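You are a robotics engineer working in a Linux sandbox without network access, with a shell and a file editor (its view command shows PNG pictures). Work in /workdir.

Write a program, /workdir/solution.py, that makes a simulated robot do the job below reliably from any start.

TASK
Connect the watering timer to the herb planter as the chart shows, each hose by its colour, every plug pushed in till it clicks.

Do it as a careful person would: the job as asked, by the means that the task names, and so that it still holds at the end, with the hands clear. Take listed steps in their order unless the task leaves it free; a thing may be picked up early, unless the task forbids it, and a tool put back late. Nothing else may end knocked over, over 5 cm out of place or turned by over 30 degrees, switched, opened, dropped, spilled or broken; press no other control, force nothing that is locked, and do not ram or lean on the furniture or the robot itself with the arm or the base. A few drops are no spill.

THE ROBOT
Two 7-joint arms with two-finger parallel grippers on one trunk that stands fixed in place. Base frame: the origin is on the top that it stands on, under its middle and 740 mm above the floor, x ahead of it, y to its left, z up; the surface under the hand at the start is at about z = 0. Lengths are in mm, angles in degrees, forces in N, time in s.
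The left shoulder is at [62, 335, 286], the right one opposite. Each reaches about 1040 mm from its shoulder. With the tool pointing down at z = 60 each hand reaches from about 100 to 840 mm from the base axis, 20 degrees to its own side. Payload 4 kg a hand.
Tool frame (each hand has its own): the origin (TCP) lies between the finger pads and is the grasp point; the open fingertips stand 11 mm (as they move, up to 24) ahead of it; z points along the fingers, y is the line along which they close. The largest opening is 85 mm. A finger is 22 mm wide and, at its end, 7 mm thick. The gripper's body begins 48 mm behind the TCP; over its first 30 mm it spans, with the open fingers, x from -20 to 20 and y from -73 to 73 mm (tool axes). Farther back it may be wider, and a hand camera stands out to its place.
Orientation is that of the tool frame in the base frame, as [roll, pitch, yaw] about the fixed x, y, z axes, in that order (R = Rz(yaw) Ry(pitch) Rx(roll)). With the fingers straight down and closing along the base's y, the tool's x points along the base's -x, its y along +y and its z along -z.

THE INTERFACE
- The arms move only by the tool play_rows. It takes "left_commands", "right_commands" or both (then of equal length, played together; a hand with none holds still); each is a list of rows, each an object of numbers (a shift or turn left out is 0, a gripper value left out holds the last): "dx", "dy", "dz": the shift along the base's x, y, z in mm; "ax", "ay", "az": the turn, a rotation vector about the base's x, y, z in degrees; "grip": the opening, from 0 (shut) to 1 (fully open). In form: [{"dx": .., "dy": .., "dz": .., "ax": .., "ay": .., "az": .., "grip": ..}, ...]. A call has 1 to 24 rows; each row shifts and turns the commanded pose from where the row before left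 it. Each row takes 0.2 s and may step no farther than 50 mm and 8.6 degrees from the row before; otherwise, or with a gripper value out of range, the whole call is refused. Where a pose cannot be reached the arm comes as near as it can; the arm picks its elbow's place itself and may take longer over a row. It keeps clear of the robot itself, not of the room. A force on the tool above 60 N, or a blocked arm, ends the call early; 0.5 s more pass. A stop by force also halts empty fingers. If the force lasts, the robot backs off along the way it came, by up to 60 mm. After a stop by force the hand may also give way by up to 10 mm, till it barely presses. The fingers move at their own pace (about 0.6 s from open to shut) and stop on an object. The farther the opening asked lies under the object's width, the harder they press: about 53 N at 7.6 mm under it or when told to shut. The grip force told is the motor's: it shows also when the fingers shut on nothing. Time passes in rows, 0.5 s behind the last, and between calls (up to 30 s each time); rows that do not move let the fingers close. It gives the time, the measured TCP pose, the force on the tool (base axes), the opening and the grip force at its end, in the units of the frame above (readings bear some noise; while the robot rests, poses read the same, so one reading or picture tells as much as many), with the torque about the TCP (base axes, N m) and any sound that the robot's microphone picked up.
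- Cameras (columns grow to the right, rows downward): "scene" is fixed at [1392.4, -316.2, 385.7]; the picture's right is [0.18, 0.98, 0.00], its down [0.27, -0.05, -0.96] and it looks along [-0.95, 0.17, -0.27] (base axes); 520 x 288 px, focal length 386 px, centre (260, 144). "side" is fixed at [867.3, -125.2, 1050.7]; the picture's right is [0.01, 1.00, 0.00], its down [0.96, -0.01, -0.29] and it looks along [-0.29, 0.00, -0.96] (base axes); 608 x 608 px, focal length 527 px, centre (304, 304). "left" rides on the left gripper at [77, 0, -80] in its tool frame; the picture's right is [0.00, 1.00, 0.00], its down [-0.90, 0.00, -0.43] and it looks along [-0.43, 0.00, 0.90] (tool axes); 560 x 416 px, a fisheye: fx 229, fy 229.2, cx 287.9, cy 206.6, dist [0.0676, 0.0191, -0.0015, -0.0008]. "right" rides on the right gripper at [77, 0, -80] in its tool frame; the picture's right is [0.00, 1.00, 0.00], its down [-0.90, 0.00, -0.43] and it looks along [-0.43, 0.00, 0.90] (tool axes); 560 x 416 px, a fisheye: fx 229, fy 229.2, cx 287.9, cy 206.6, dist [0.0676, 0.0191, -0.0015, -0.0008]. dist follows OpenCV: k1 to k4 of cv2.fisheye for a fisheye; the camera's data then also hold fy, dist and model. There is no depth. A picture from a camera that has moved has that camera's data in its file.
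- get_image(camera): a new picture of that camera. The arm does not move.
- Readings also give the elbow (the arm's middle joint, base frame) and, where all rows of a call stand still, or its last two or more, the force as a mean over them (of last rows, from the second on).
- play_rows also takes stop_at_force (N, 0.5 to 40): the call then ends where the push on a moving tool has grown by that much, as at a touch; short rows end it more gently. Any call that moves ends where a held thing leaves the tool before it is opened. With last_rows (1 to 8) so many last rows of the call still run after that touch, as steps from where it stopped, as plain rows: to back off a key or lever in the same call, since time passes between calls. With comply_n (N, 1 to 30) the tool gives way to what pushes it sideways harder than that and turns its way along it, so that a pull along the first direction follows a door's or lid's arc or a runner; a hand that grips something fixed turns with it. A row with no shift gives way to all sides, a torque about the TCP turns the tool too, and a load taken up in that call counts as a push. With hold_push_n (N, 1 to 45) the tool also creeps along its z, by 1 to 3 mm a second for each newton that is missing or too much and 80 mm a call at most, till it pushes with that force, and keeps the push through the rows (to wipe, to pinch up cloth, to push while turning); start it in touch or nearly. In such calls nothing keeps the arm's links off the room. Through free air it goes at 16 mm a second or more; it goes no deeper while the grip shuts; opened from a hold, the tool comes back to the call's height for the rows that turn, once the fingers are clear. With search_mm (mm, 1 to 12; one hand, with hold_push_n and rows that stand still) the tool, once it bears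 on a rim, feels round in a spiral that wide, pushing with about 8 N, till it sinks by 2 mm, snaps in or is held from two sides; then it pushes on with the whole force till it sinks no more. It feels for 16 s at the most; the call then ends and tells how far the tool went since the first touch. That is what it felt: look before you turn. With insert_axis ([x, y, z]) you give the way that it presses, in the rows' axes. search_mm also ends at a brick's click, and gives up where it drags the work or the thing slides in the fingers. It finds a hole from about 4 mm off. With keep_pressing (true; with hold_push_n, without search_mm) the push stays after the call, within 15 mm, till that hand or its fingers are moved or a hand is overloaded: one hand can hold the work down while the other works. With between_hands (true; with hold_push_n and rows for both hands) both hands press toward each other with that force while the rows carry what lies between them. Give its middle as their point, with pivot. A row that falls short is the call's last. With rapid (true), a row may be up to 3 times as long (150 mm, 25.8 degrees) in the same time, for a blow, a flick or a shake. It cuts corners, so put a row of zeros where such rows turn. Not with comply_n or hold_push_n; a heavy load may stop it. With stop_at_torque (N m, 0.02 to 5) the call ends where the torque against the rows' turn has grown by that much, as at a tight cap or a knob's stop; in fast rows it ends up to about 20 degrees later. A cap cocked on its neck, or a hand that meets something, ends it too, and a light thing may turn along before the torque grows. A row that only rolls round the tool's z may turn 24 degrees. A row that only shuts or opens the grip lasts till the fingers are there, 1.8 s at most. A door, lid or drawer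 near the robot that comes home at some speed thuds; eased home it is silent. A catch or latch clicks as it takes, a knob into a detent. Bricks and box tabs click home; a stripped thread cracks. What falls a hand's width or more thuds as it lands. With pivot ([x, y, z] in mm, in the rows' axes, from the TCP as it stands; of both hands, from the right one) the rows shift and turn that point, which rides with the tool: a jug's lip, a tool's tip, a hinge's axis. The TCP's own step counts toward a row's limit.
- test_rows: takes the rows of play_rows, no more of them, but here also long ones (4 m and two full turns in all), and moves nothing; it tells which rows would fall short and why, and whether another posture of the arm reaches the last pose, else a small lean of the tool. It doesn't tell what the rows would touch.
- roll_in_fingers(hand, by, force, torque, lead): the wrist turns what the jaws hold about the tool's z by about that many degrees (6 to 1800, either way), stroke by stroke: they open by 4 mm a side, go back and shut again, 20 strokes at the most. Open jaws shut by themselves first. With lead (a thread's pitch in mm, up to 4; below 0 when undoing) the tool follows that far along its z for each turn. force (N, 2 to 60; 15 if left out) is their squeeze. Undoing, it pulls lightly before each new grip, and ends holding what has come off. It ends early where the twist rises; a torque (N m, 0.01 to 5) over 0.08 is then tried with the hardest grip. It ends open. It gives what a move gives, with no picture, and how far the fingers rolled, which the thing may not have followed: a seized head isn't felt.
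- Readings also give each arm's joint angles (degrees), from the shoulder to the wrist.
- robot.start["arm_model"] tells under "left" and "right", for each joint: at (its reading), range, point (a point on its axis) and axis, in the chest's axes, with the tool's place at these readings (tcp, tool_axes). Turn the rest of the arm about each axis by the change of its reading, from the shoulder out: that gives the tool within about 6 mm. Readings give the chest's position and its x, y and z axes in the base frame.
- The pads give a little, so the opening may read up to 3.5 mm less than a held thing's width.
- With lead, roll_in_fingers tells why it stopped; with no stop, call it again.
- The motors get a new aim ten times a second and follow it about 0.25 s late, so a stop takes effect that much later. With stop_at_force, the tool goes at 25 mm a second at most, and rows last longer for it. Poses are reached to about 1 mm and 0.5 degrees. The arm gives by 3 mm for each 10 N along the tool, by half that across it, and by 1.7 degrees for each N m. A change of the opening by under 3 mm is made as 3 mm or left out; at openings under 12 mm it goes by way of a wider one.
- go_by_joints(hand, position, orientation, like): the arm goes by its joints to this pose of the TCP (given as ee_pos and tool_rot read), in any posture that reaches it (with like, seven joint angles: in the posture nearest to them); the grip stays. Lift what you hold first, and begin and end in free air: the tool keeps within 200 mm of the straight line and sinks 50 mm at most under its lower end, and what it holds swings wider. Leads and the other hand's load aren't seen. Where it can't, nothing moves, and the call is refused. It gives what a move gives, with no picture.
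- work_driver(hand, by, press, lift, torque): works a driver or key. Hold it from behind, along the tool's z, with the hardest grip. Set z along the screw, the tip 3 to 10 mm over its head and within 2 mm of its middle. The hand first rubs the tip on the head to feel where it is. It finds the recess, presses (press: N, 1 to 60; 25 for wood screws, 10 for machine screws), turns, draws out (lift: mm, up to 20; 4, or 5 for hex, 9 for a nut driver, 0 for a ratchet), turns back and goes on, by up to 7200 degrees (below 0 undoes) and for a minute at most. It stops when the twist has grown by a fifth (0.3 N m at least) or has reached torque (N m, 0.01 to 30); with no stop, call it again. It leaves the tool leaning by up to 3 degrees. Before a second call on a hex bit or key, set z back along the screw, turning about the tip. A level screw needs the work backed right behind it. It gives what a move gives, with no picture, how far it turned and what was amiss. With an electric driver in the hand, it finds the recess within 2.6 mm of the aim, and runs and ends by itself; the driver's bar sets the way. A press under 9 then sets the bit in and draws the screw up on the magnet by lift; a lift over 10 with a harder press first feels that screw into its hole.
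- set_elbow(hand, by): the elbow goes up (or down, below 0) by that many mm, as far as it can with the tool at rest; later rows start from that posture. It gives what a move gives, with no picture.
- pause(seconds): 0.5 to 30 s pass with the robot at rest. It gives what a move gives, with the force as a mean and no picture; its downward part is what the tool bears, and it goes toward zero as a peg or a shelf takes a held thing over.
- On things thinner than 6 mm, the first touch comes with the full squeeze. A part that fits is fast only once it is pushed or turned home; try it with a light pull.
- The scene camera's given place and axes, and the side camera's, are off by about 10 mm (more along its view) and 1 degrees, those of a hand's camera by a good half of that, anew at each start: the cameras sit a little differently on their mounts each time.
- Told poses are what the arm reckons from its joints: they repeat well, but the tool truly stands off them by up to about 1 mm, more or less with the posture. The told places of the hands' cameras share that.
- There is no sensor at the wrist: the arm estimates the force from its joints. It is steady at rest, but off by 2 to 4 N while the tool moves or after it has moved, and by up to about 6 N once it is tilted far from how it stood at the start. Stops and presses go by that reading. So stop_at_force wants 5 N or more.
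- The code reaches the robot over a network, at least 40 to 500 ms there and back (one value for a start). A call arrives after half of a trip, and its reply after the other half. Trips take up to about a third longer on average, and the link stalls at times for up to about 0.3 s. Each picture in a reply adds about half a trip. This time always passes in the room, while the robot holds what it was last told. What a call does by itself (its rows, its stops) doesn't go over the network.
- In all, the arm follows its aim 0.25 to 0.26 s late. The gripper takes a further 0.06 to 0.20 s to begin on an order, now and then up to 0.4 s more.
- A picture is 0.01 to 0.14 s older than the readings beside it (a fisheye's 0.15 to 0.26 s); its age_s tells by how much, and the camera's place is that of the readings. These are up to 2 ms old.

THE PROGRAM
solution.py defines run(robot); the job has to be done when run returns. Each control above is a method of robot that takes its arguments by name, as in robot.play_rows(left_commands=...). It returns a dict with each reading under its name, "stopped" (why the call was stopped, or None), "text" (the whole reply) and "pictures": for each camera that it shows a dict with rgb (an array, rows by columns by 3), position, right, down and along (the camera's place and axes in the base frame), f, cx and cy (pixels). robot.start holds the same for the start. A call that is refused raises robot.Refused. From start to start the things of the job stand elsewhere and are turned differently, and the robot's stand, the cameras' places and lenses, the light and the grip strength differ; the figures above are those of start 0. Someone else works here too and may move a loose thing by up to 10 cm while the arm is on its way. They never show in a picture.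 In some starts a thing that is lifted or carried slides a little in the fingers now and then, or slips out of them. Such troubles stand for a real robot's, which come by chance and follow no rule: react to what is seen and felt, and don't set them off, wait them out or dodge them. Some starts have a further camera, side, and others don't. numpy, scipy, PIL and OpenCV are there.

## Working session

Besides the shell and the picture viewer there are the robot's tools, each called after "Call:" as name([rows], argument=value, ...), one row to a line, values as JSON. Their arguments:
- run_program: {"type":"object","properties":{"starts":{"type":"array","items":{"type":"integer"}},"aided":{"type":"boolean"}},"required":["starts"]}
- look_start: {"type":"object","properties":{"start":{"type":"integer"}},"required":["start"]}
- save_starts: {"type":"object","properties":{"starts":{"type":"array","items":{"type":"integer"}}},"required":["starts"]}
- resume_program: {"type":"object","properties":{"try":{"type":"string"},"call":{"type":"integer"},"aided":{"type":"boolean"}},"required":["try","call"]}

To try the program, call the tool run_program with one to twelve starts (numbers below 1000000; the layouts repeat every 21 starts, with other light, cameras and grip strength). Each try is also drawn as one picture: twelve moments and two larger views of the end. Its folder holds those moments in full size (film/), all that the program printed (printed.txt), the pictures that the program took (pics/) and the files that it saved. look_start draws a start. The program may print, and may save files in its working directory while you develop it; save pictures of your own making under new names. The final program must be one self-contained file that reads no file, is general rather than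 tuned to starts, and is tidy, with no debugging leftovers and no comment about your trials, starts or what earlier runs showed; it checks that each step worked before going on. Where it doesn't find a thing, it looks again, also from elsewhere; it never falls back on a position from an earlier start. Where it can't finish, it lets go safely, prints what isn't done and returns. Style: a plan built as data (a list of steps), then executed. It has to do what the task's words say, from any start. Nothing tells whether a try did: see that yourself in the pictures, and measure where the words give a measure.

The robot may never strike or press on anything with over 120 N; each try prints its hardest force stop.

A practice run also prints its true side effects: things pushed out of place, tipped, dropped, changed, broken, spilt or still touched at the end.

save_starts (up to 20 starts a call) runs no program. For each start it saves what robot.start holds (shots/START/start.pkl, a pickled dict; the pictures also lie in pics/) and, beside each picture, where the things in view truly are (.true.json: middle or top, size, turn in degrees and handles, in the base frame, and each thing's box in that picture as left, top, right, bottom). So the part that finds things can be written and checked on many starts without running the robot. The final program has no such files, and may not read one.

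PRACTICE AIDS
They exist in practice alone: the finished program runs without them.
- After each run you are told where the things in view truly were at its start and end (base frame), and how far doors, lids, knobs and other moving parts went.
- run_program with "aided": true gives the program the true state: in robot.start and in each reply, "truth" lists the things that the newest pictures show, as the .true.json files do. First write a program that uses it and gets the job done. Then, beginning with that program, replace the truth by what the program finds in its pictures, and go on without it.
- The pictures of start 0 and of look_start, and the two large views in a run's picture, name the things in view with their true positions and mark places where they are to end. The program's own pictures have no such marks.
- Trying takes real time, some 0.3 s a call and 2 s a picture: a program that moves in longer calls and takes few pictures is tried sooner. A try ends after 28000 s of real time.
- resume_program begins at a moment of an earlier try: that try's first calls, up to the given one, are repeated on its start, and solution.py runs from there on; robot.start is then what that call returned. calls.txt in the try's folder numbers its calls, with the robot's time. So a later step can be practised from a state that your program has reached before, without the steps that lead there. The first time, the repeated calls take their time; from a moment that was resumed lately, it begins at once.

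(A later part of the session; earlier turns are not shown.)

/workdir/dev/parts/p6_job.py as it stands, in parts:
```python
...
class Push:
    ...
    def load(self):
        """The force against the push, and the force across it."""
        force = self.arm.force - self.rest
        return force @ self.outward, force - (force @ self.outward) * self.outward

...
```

Call:
run_program(starts=[122,124,125,112,115,121,119,120,123,107,117,108])

```text
start 122: the program ran to its end; ended at 635 s after 364 calls; force stops 0; side effects: none; picture: runs/024_start122/film.png
truly, at the start (base frame, mm): red hose middle [434.0, -60.0, 3.0]; red hose plug middle [638.0, -289.0, 8.0], turned -138.0 degrees; red hose plug middle [230.0, 168.0, 8.0], turned -138.0 degrees; blue hose middle [520.0, -228.0, 3.0]; blue hose plug middle [765.0, -413.0, 8.0], turned -128.0 degrees; blue hose plug middle [279.0, -42.0, 8.0], turned -134.0 degrees; yellow hose middle [375.0, -130.0, 5.0]; yellow hose plug middle [579.0, -346.0, 8.0], turned -120.0 degrees; yellow hose plug middle [194.0, 112.0, 8.0], turned -135.0 degrees; watering chart middle [351.0, -582.0, 133.0], turned 120.0 degrees
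truly, at the end (base frame, mm): red hose middle [514.0, -141.0, 22.0]; red hose plug middle [572.0, -376.0, 45.0], turned 135.0 degrees; red hose plug middle [290.0, -92.0, 45.0], turned -45.0 degrees; blue hose middle [448.0, -99.0, 27.0]; blue hose plug middle [529.0, -333.0, 45.0], turned 135.0 degrees; blue hose plug middle [211.0, -15.0, 45.0], turned -45.0 degrees; yellow hose middle [538.0, -121.0, 15.0]; yellow hose plug middle [488.0, -291.0, 45.0], turned 134.0 degrees; yellow hose plug middle [367.0, -171.0, 45.0], turned -45.0 degrees; watering chart middle [351.0, -582.0, 133.0], turned 120.0 degrees
timer, yellow hose: its plug has to be taken anew to suit the socket
planter, blue hose: its plug lay where it could not be taken
planter, blue hose: its plug lay where it could not be taken
All plugs are in, as the chart shows.

start 124: the program ran to its end; ended at 567 s after 323 calls; force stops 0; side effects: none; picture: runs/024_start124/film.png
truly, at the start (base frame, mm): red hose middle [302.0, -132.0, 3.0]; red hose plug middle [535.0, -332.0, 8.0], turned -131.0 degrees; red hose plug middle [69.0, 67.0, 8.0], turned -131.0 degrees; blue hose middle [487.0, -249.0, 6.0]; blue hose plug middle [735.0, -409.0, 8.0], turned -137.0 degrees; blue hose plug middle [264.0, -67.0, 8.0], turned -153.0 degrees; yellow hose middle [458.0, -164.0, 3.0]; yellow hose plug middle [646.0, -406.0, 8.0], turned -141.0 degrees; yellow hose plug middle [271.0, 79.0, 8.0], turned -142.0 degrees; watering chart middle [358.0, -598.0, 133.0], turned 139.0 degrees
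truly, at the end (base frame, mm): red hose middle [480.0, -180.0, 16.0]; red hose plug middle [537.0, -411.0, 45.0], turned 136.0 degrees; red hose plug middle [254.0, -128.0, 45.0], turned -45.0 degrees; blue hose middle [415.0, -134.0, 26.0]; blue hose plug middle [494.0, -368.0, 45.0], turned 136.0 degrees; blue hose plug middle [176.0, -51.0, 45.0], turned -45.0 degrees; yellow hose middle [482.0, -140.0, 18.0]; yellow hose plug middle [451.0, -326.0, 45.0], turned 135.0 degrees; yellow hose plug middle [331.0, -206.0, 45.0], turned -45.0 degrees
planter, red hose: its plug has to be taken anew to suit the socket
All plugs are in, as the chart shows.

start 125: the program ran to its end; ended at 477 s after 302 calls; force stops 0; side effects: none; picture: runs/024_start125/film.png
truly, at the start (base frame, mm): red hose middle [486.0, -234.0, 3.0]; red hose plug middle [671.0, -479.0, 8.0], turned -142.0 degrees; red hose plug middle [303.0, 12.0, 8.0], turned -143.0 degrees; blue hose middle [487.0, -138.0, 3.0]; blue hose plug middle [690.0, -368.0, 8.0], turned -139.0 degrees; blue hose plug middle [284.0, 91.0, 8.0], turned -139.0 degrees; yellow hose middle [371.0, -145.0, 4.0]; yellow hose plug middle [596.0, -351.0, 8.0], turned -122.0 degrees; yellow hose plug middle [158.0, 75.0, 8.0], turned -136.0 degrees; watering chart middle [342.0, -574.0, 133.0], turned 145.0 degrees
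truly, at the end (base frame, mm): red hose middle [483.0, -180.0, 21.0]; red hose plug middle [536.0, -411.0, 45.0], turned 135.0 degrees; red hose plug middle [254.0, -128.0, 45.0], turned -45.0 degrees; blue hose middle [414.0, -133.0, 27.0]; blue hose plug middle [495.0, -368.0, 45.0], turned 136.0 degrees; blue hose plug middle [177.0, -50.0, 45.0], turned -45.0 degrees; yellow hose middle [477.0, -139.0, 16.0]; yellow hose plug middle [452.0, -326.0, 45.0], turned 135.0 degrees; yellow hose plug middle [331.0, -206.0, 45.0], turned -44.0 degrees; watering chart middle [342.0, -574.0, 133.0], turned 145.0 degrees
All plugs are in, as the chart shows.

start 112: the program ran to its end; ended at 577 s after 324 calls; force stops 0; side effects: none; picture: runs/024_start112/film.png
truly, at the start (base frame, mm): red hose middle [567.0, -124.0, 7.0]; red hose plug middle [807.0, -309.0, 8.0], turned -121.0 degrees; red hose plug middle [369.0, 105.0, 8.0], turned -152.0 degrees; blue hose middle [516.0, -29.0, 6.0]; blue hose plug middle [691.0, -279.0, 10.0], turned -59.0 degrees; blue hose plug middle [315.0, 204.0, 8.0], turned -151.0 degrees; yellow hose middle [514.0, -41.0, 5.0]; yellow hose plug middle [784.0, -122.0, -22.0], turned -92.0 degrees; yellow hose plug middle [275.0, 139.0, 8.0], turned -127.0 degrees; watering chart middle [298.0, -491.0, 133.0], turned 134.0 degrees
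truly, at the end (base frame, mm): red hose middle [532.0, -105.0, 21.0]; red hose plug middle [607.0, -340.0, 45.0], turned 135.0 degrees; red hose plug middle [324.0, -58.0, 45.0], turned -45.0 degrees; blue hose middle [484.0, -65.0, 25.0]; blue hose plug middle [564.0, -298.0, 45.0], turned -46.0 degrees; blue hose plug middle [248.0, 21.0, 45.0], turned -127.0 degrees; yellow hose middle [490.0, -71.0, 26.0]; yellow hose plug middle [522.0, -256.0, 45.0], turned 135.0 degrees; yellow hose plug middle [402.0, -135.0, 45.0], turned -45.0 degrees; watering chart middle [298.0, -491.0, 133.0], turned 134.0 degrees
timer, yellow hose: its plug lay where it could not be taken
All plugs are in, as the chart shows.

start 115: the program ran to its end; ended at 580 s after 363 calls; force stops 0; side effects: none; picture: runs/024_start115/film.png
truly, at the start (base frame, mm): red hose middle [369.0, -135.0, 3.0]; red hose plug middle [548.0, -379.0, 8.0], turned -137.0 degrees; red hose plug middle [190.0, 111.0, 8.0], turned -142.0 degrees; blue hose middle [474.0, -207.0, 5.0]; blue hose plug middle [619.0, -465.0, 8.0], turned -159.0 degrees; blue hose plug middle [242.0, -20.0, 8.0], turned -117.0 degrees; yellow hose middle [404.0, -210.0, 6.0]; yellow hose plug middle [649.0, -393.0, 8.0], turned -136.0 degrees; yellow hose plug middle [173.0, -13.0, 8.0], turned -143.0 degrees; watering chart middle [316.0, -544.0, 133.0], turned 138.0 degrees
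truly, at the end (base frame, mm): red hose middle [479.0, -179.0, 19.0]; red hose plug middle [536.0, -411.0, 45.0], turned 136.0 degrees; red hose plug middle [254.0, -128.0, 45.0], turned -45.0 degrees; blue hose middle [411.0, -137.0, 18.0]; blue hose plug middle [494.0, -369.0, 45.0], turned 135.0 degrees; blue hose plug middle [176.0, -51.0, 45.0], turned -45.0 degrees; yellow hose middle [501.0, -152.0, 19.0]; yellow hose plug middle [452.0, -326.0, 45.0], turned 135.0 degrees; yellow hose plug middle [332.0, -205.0, 45.0], turned -45.0 degrees; watering chart middle [316.0, -544.0, 133.0], turned 138.0 degrees
timer, red hose: its plug has to be taken anew to suit the socket
timer, blue hose: its plug has to be taken anew to suit the socket
planter, yellow hose: its plug has to be taken anew to suit the socket
All plugs are in, as the chart shows.

start 121: the program ran to its end; ended at 544 s after 344 calls; force stops 0; side effects: none; picture: runs/024_start121/film.png
truly, at the start (base frame, mm): red hose middle [404.0, -230.0, 5.0]; red hose plug middle [616.0, -445.0, 8.0], turned -129.0 degrees; red hose plug middle [194.0, -14.0, 8.0], turned -125.0 degrees; blue hose middle [469.0, -107.0, 3.0]; blue hose plug middle [695.0, -314.0, 8.0], turned -132.0 degrees; blue hose plug middle [242.0, 100.0, 8.0], turned -132.0 degrees; yellow hose middle [465.0, -273.0, 3.0]; yellow hose plug middle [700.0, -470.0, 8.0], turned -130.0 degrees; yellow hose plug middle [223.0, -86.0, 8.0], turned -125.0 degrees; watering chart middle [277.0, -581.0, 133.0], turned 123.0 degrees
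truly, at the end (base frame, mm): red hose middle [467.0, -181.0, 19.0]; red hose plug middle [536.0, -411.0, 45.0], turned 135.0 degrees; red hose plug middle [253.0, -128.0, 45.0], turned -45.0 degrees; blue hose middle [415.0, -135.0, 19.0]; blue hose plug middle [495.0, -368.0, 45.0], turned 136.0 degrees; blue hose plug middle [176.0, -51.0, 45.0], turned -45.0 degrees; yellow hose middle [453.0, -181.0, 23.0]; yellow hose plug middle [451.0, -326.0, 45.0], turned 135.0 degrees; yellow hose plug middle [331.0, -206.0, 45.0], turned -45.0 degrees
planter, yellow hose: its plug has to be taken anew to suit the socket
planter, red hose: its plug has to be taken anew to suit the socket
All plugs are in, as the chart shows.

start 119: the program ran to its end; ended at 525 s after 313 calls; force stops 0; side effects: none; picture: runs/024_start119/film.png
truly, at the start (base frame, mm): red hose middle [469.0, -209.0, 3.0]; red hose plug middle [677.0, -433.0, 8.0], turned -137.0 degrees; red hose plug middle [261.0, 16.0, 8.0], turned -137.0 degrees; blue hose middle [524.0, -148.0, 3.0]; blue hose plug middle [718.0, -385.0, 8.0], turned -141.0 degrees; blue hose plug middle [330.0, 89.0, 8.0], turned -141.0 degrees; yellow hose middle [436.0, -262.0, 3.0]; yellow hose plug middle [660.0, -471.0, 8.0], turned -133.0 degrees; yellow hose plug middle [212.0, -53.0, 8.0], turned -133.0 degrees; watering chart middle [247.0, -562.0, 133.0], turned 133.0 degrees
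truly, at the end (base frame, mm): red hose middle [478.0, -180.0, 17.0]; red hose plug middle [536.0, -411.0, 45.0], turned 135.0 degrees; red hose plug middle [254.0, -128.0, 45.0], turned -45.0 degrees; blue hose middle [412.0, -135.0, 22.0]; blue hose plug middle [494.0, -369.0, 45.0], turned 136.0 degrees; blue hose plug middle [176.0, -50.0, 45.0], turned -45.0 degrees; yellow hose middle [494.0, -147.0, 19.0]; yellow hose plug middle [452.0, -326.0, 45.0], turned 135.0 degrees; yellow hose plug middle [331.0, -206.0, 45.0], turned -45.0 degrees
planter, yellow hose: its plug has to be taken anew to suit the socket
All plugs are in, as the chart shows.

start 120: the program ran to its end; ended at 714 s after 360 calls; force stops 0; side effects: none; picture: runs/024_start120/film.png
truly, at the start (base frame, mm): red hose middle [428.0, -192.0, 3.0]; red hose plug middle [671.0, -379.0, 8.0], turned -127.0 degrees; red hose plug middle [184.0, -6.0, 8.0], turned -128.0 degrees; blue hose middle [559.0, -203.0, 3.0]; blue hose plug middle [799.0, -392.0, 8.0], turned -127.0 degrees; blue hose plug middle [350.0, 15.0, 8.0], turned -147.0 degrees; yellow hose middle [370.0, -152.0, 5.0]; yellow hose plug middle [572.0, -368.0, 8.0], turned -119.0 degrees; yellow hose plug middle [191.0, 92.0, 8.0], turned -138.0 degrees; watering chart middle [317.0, -615.0, 133.0], turned 139.0 degrees
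truly, at the end (base frame, mm): red hose middle [481.0, -179.0, 19.0]; red hose plug middle [536.0, -411.0, 45.0], turned 135.0 degrees; red hose plug middle [253.0, -128.0, 45.0], turned -45.0 degrees; blue hose middle [414.0, -134.0, 29.0]; blue hose plug middle [494.0, -368.0, 45.0], turned 136.0 degrees; blue hose plug middle [176.0, -51.0, 45.0], turned -45.0 degrees; yellow hose middle [489.0, -144.0, 17.0]; yellow hose plug middle [452.0, -326.0, 45.0], turned 135.0 degrees; yellow hose plug middle [332.0, -205.0, 45.0], turned -45.0 degrees
timer, yellow hose: its plug has to be taken anew to suit the socket
timer, blue hose: its plug has to be taken anew to suit the socket
planter, red hose: its plug has to be taken anew to suit the socket
All plugs are in, as the chart shows.

start 123: the program ran to its end; ended at 474 s after 294 calls; force stops 0; side effects: none; picture: runs/024_start123/film.png
truly, at the start (base frame, mm): red hose middle [333.0, -131.0, 3.0]; red hose plug middle [549.0, -349.0, 8.0], turned -135.0 degrees; red hose plug middle [117.0, 86.0, 8.0], turned -135.0 degrees; blue hose middle [524.0, -143.0, 3.0]; blue hose plug middle [747.0, -353.0, 8.0], turned -133.0 degrees; blue hose plug middle [301.0, 67.0, 8.0], turned -133.0 degrees; yellow hose middle [405.0, -157.0, 3.0]; yellow hose plug middle [610.0, -384.0, 8.0], turned -138.0 degrees; yellow hose plug middle [200.0, 71.0, 8.0], turned -138.0 degrees
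truly, at the end (base frame, mm): red hose middle [481.0, -179.0, 18.0]; red hose plug middle [537.0, -410.0, 45.0], turned 136.0 degrees; red hose plug middle [254.0, -128.0, 45.0], turned -45.0 degrees; blue hose middle [414.0, -134.0, 29.0]; blue hose plug middle [494.0, -369.0, 45.0], turned 135.0 degrees; blue hose plug middle [176.0, -51.0, 45.0], turned -46.0 degrees; yellow hose middle [488.0, -144.0, 17.0]; yellow hose plug middle [451.0, -326.0, 45.0], turned 135.0 degrees; yellow hose plug middle [331.0, -206.0, 45.0], turned -45.0 degrees
All plugs are in, as the chart shows.

start 107: the program ran to its end; ended at 560 s after 343 calls; force stops 0; side effects: none; picture: runs/024_start107/film.png
truly, at the start (base frame, mm): red hose middle [339.0, -114.0, 3.0]; red hose plug middle [528.0, -355.0, 8.0], turned -142.0 degrees; red hose plug middle [150.0, 127.0, 8.0], turned -142.0 degrees; blue hose middle [457.0, -83.0, 3.0]; blue hose plug middle [655.0, -317.0, 8.0], turned -140.0 degrees; blue hose plug middle [258.0, 150.0, 8.0], turned -140.0 degrees; yellow hose middle [539.0, -148.0, 3.0]; yellow hose plug middle [745.0, -376.0, 8.0], turned -138.0 degrees; yellow hose plug middle [334.0, 79.0, 8.0], turned -138.0 degrees; watering chart middle [243.0, -573.0, 133.0], turned 146.0 degrees
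truly, at the end (base frame, mm): red hose middle [476.0, -180.0, 16.0]; red hose plug middle [536.0, -411.0, 45.0], turned 135.0 degrees; red hose plug middle [254.0, -128.0, 45.0], turned -45.0 degrees; blue hose middle [412.0, -135.0, 21.0]; blue hose plug middle [494.0, -369.0, 45.0], turned 136.0 degrees; blue hose plug middle [176.0, -51.0, 45.0], turned -45.0 degrees; yellow hose middle [498.0, -149.0, 19.0]; yellow hose plug middle [452.0, -326.0, 45.0], turned 135.0 degrees; yellow hose plug middle [332.0, -206.0, 45.0], turned -45.0 degrees
timer, red hose: its plug has to be taken anew to suit the socket
planter, yellow hose: its plug has to be taken anew to suit the socket
All plugs are in, as the chart shows.

start 117: the program ran to its end; ended at 614 s after 347 calls; force stops 0; side effects: none; picture: runs/024_start117/film.png
truly, at the start (base frame, mm): red hose middle [470.0, -248.0, 3.0]; red hose plug middle [712.0, -435.0, 8.0], turned -128.0 degrees; red hose plug middle [227.0, -60.0, 8.0], turned -128.0 degrees; blue hose middle [314.0, -79.0, 3.0]; blue hose plug middle [547.0, -278.0, 8.0], turned -130.0 degrees; blue hose plug middle [81.0, 120.0, 8.0], turned -130.0 degrees; yellow hose middle [481.0, -190.0, 3.0]; yellow hose plug middle [716.0, -386.0, 8.0], turned -130.0 degrees; yellow hose plug middle [246.0, 8.0, 8.0], turned -130.0 degrees; watering chart middle [372.0, -602.0, 133.0], turned 134.0 degrees
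truly, at the end (base frame, mm): red hose middle [479.0, -181.0, 17.0]; red hose plug middle [536.0, -411.0, 45.0], turned 135.0 degrees; red hose plug middle [254.0, -128.0, 45.0], turned -45.0 degrees; blue hose middle [412.0, -135.0, 22.0]; blue hose plug middle [494.0, -368.0, 45.0], turned 136.0 degrees; blue hose plug middle [176.0, -51.0, 45.0], turned -45.0 degrees; yellow hose middle [497.0, -150.0, 19.0]; yellow hose plug middle [452.0, -326.0, 45.0], turned 135.0 degrees; yellow hose plug middle [331.0, -206.0, 45.0], turned -45.0 degrees
planter, yellow hose: its plug has to be taken anew to suit the socket
planter, red hose: its plug has to be taken anew to suit the socket
All plugs are in, as the chart shows.

start 108: the program ran to its end; ended at 721 s after 418 calls; force stops 0; side effects: none; picture: runs/024_start108/film.png
truly, at the start (base frame, mm): red hose middle [519.0, -201.0, 5.0]; red hose plug middle [778.0, -340.0, 8.0], turned -103.0 degrees; red hose plug middle [298.0, 5.0, 8.0], turned -131.0 degrees; blue hose middle [544.0, -157.0, 3.0]; blue hose plug middle [723.0, -404.0, 8.0], turned -146.0 degrees; blue hose plug middle [341.0, 72.0, 8.0], turned -139.0 degrees; yellow hose middle [451.0, -95.0, 5.0]; yellow hose plug middle [712.0, -250.0, 8.0], turned -115.0 degrees; yellow hose plug middle [205.0, 87.0, 8.0], turned -126.0 degrees; watering chart middle [395.0, -538.0, 133.0], turned 149.0 degrees
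truly, at the end (base frame, mm): red hose middle [544.0, -111.0, 23.0]; red hose plug middle [608.0, -339.0, 45.0], turned -44.0 degrees; red hose plug middle [324.0, -58.0, 45.0], turned 135.0 degrees; blue hose middle [485.0, -64.0, 22.0]; blue hose plug middle [565.0, -298.0, 45.0], turned 135.0 degrees; blue hose plug middle [246.0, 20.0, 45.0], turned -44.0 degrees; yellow hose middle [568.0, -79.0, 19.0]; yellow hose plug middle [523.0, -255.0, 45.0], turned 135.0 degrees; yellow hose plug middle [402.0, -135.0, 45.0], turned -45.0 degrees; watering chart middle [395.0, -538.0, 133.0], turned 149.0 degrees
planter, yellow hose: its plug has to be taken anew to suit the socket
planter, red hose: its plug has to be taken anew to suit the socket
planter, red hose: its plug did not click
All plugs are in, as the chart shows.
```

View /workdir/runs/024_start112/film.png

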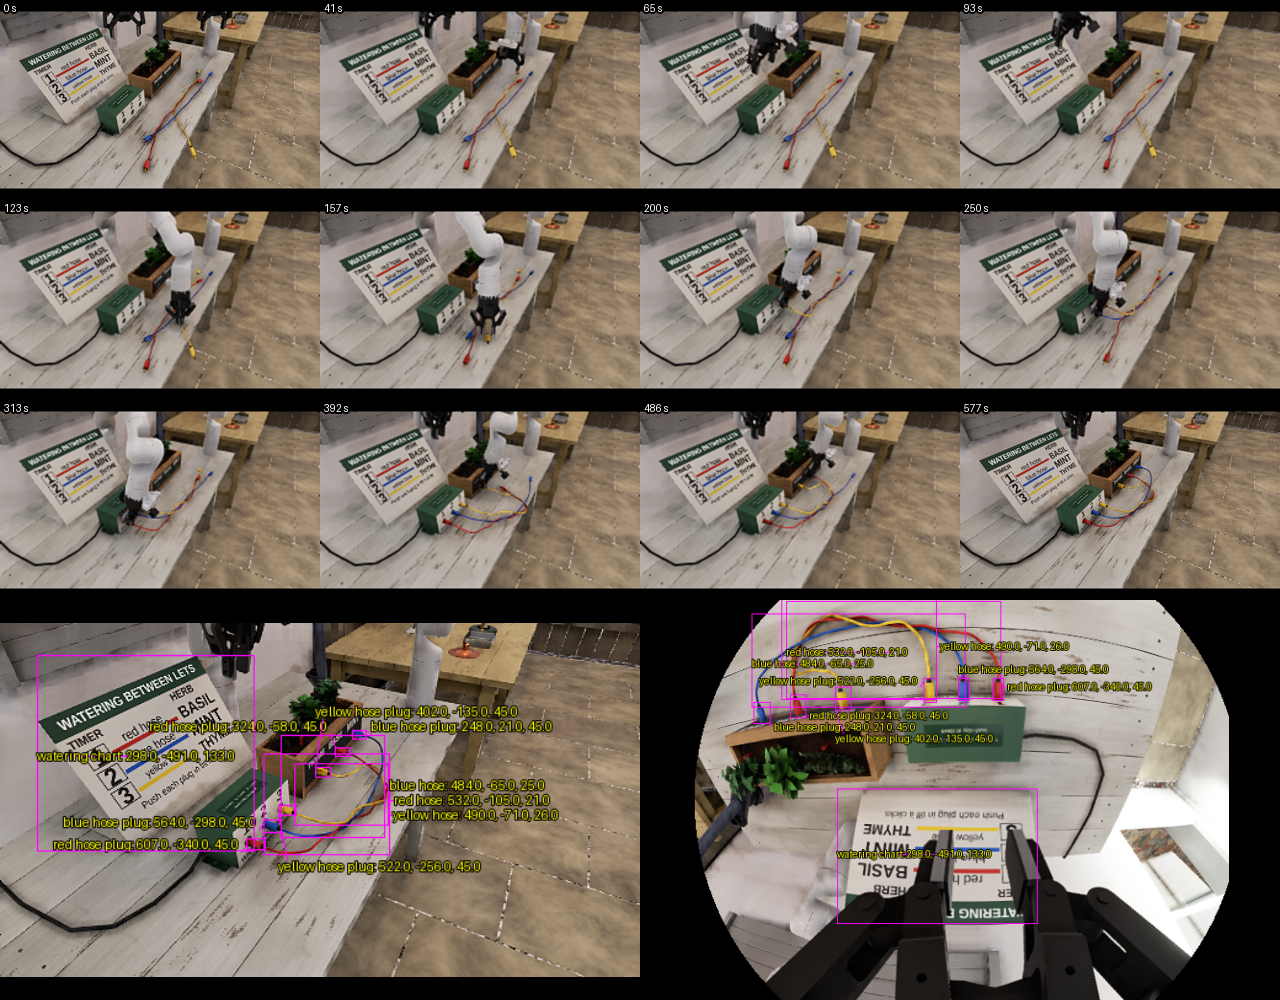

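```bash
cd /workdir/runs; ls 024_start112 024_start112/film; ls 024_start112/pics | tail -20 | tr '\n' ' '; cat 024_start112/printed.txt; grep -v -E "s (play_rows|get_image|go_by_joints)$" 024_start112/calls.txt | head; for d in 024_*; do echo $d $(grep -c -i -E "snap|click" $d/calls.txt); done | tr '\n' ';'
```

```text
024_start112:
calls.txt
film
film.png
pics
printed.txt
solution.py

024_start112/film:
00_0s.png
01_41s.png
02_65s.png
03_93s.png
04_123s.png
05_157s.png
06_200s.png
07_250s.png
08_313s.png
09_392s.png
10_486s.png
11_577s.png
322_left.json 322_left.png 325_left.json 325_left.png 334_left.json 334_left.png 352_left.json 352_left.png 354_left.json 354_left.png 356_left.json 356_left.png 358_left.json 358_left.png 361_right.json 361_right.png 363_right.json 363_right.png 366_right.json 366_right.png timer, yellow hose: its plug lay where it could not be taken
All plugs are in, as the chart shows.
024_start107 0;024_start108 0;024_start112 0;024_start115 0;024_start117 0;024_start119 0;024_start120 0;024_start121 0;024_start122 0;024_start123 0;024_start124 0;024_start125 0;
```

```bash
cd /workdir/dev; python - <<'E'
import cv2,json,numpy as np,glob,re
def crop(run,name,P,half=50):
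    j=json.load(open(f'/workdir/runs/{run}/pics/{name}.json')); im=cv2.imread(f'/workdir/runs/{run}/pics/{name}.png')
    A=np.array([j['right'],j['down'],j['along']]); l=A@(np.array(P)-j['position']); r=np.hypot(*l[:2]); a=np.arctan2(r,l[2])
    u=np.array([j['cx'],j['cy']])+j['f']*l[:2]/r*a*np.polyval(np.r_[j['dist'][::-1],1],a*a)
    c=cv2.resize(cv2.getRectSubPix(im,(2*half,2*half),tuple(map(float,u))),(400,400),interpolation=cv2.INTER_CUBIC)
    cv2.putText(c,name,(5,18),0,.6,(255,0,255),2); return c
R='024_start112'
cv2.imwrite('a.png',np.hstack([crop(R,n,P) for n,P in (('354_left',(248,21,45)),('356_left',(324,-58,45)),('358_left',(402,-135,45)))]))
E
cd /workdir/runs/024_start108; ls pics | grep left.png | tr '\n' ' '; echo; python - <<'E'
import json,glob,numpy as np
for f in sorted(glob.glob('pics/*_left.json'))[-34:]:
    j=json.load(open(f)); print(f[5:8],np.round(j['position']).astype(int).tolist(),end='; ')
E
```

```text
000_left.png 008_left.png 010_left.png 014_left.png 018_left.png 021_left.png 023_left.png 025_left.png 028_left.png 030_left.png 200_left.png 202_left.png 204_left.png 208_left.png 223_left.png 225_left.png 227_left.png 231_left.png 240_left.png 269_left.png 271_left.png 273_left.png 275_left.png 278_left.png 294_left.png 296_left.png 298_left.png 301_left.png 310_left.png 368_left.png 370_left.png 372_left.png 374_left.png 376_left.png 379_left.png 382_left.png 390_left.png 413_left.png 415_left.png 417_left.png 420_left.png 423_left.png 431_left.png 450_left.png 452_left.png 454_left.png 456_left.png 
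208 [259, 199, 89]; 223 [403, 21, 295]; 225 [367, 149, 216]; 227 [278, 57, 215]; 231 [327, 106, 129]; 240 [497, -40, 121]; 269 [521, -158, 216]; 271 [403, 22, 295]; 273 [402, -20, 215]; 275 [364, -59, 215]; 278 [358, 84, 133]; 294 [403, 22, 297]; 296 [497, 81, 215]; 298 [406, -12, 215]; 301 [461, 38, 129]; 310 [418, 38, 121]; 368 [443, -81, 215]; 370 [389, -48, 215]; 372 [460, -20, 215]; 374 [404, 22, 296]; 376 [498, 81, 215]; 379 [406, -12, 216]; 382 [462, 40, 129]; 390 [420, 38, 120]; 413 [443, -81, 215]; 415 [403, 22, 295]; 417 [444, 66, 216]; 420 [352, -28, 216]; 423 [418, 49, 129]; 431 [341, 116, 121]; 450 [366, -3, 215]; 452 [364, -3, 216]; 454 [442, -82, 215]; 456 [520, -156, 216]; 
```

View /workdir/dev/a.png

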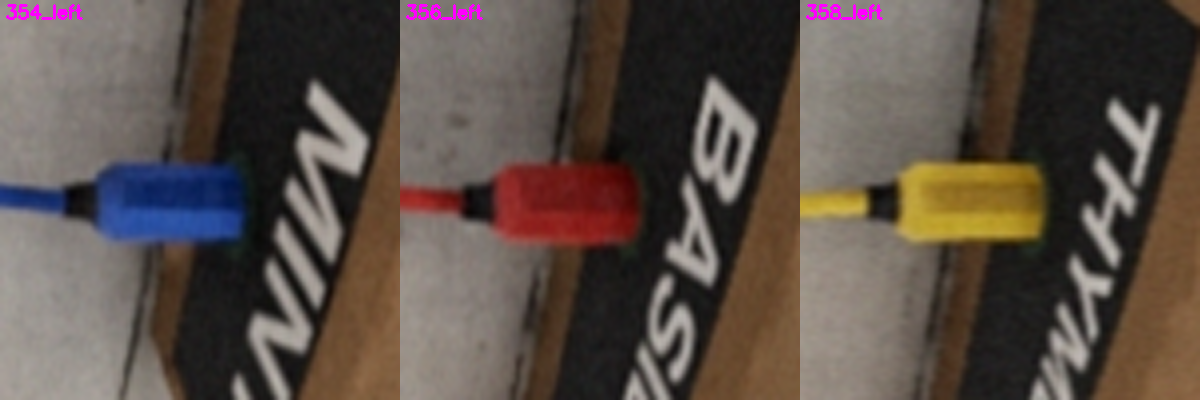

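```bash
cd /workdir/dev; python - <<'E'
import cv2,numpy as np
R='/workdir/runs/024_start108/pics/'
def g(n,box):
    im=cv2.imread(R+n+'_left.png'); x,y,w,h=box
    c=cv2.resize(im[y:y+h,x:x+w],(480,int(480*h/w)),interpolation=cv2.INTER_CUBIC); cv2.putText(c,n,(5,18),0,.6,(255,0,255),2); return c
b=(200,110,180,180); f=(70,0,416,416)
cv2.imwrite('a.png',np.vstack([np.hstack([g('301',b),g('310',b),g('368',f)]),np.hstack([g('382',b),g('390',b),g('413',f)])]))
E
sed -n '268,335p' /workdir/runs/024_start108/calls.txt | awk '{printf "%s:%s%s ", $1,$2,($4=="get_image"?"(img)":"")}'
```

```text
268:494.8 269:496.6 270:496.8(img) 271:498.1 272:499.3 273:500.4 274:501.6 275:502.7 276:504.1 277:505.3 278:506.4 279:507.5 280:509.0 281:510.1 282:511.2 283:512.4 284:513.6 285:514.7 286:516.0 287:517.2 288:518.4 289:519.5 290:520.7 291:521.8 292:523.0 293:524.2 294:525.5 295:526.6 296:527.8 297:528.9 298:530.0 299:531.2 300:532.5 301:533.6 302:534.7 303:535.9 304:537.1 305:538.2 306:539.4 307:540.5 308:541.7 309:542.9 310:544.1 311:545.2 312:546.4 313:547.5 314:548.6 315:549.9 316:552.0 317:553.8 318:555.2 319:558.5 320:560.3 321:562.5 322:564.3 323:566.0 324:568.0 325:569.7 326:569.9(img) 327:571.7 328:572.0(img) 329:573.7 330:574.0(img) 331:575.9 332:576.2(img) 333:578.3 334:578.6(img) 335:580.7 
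```

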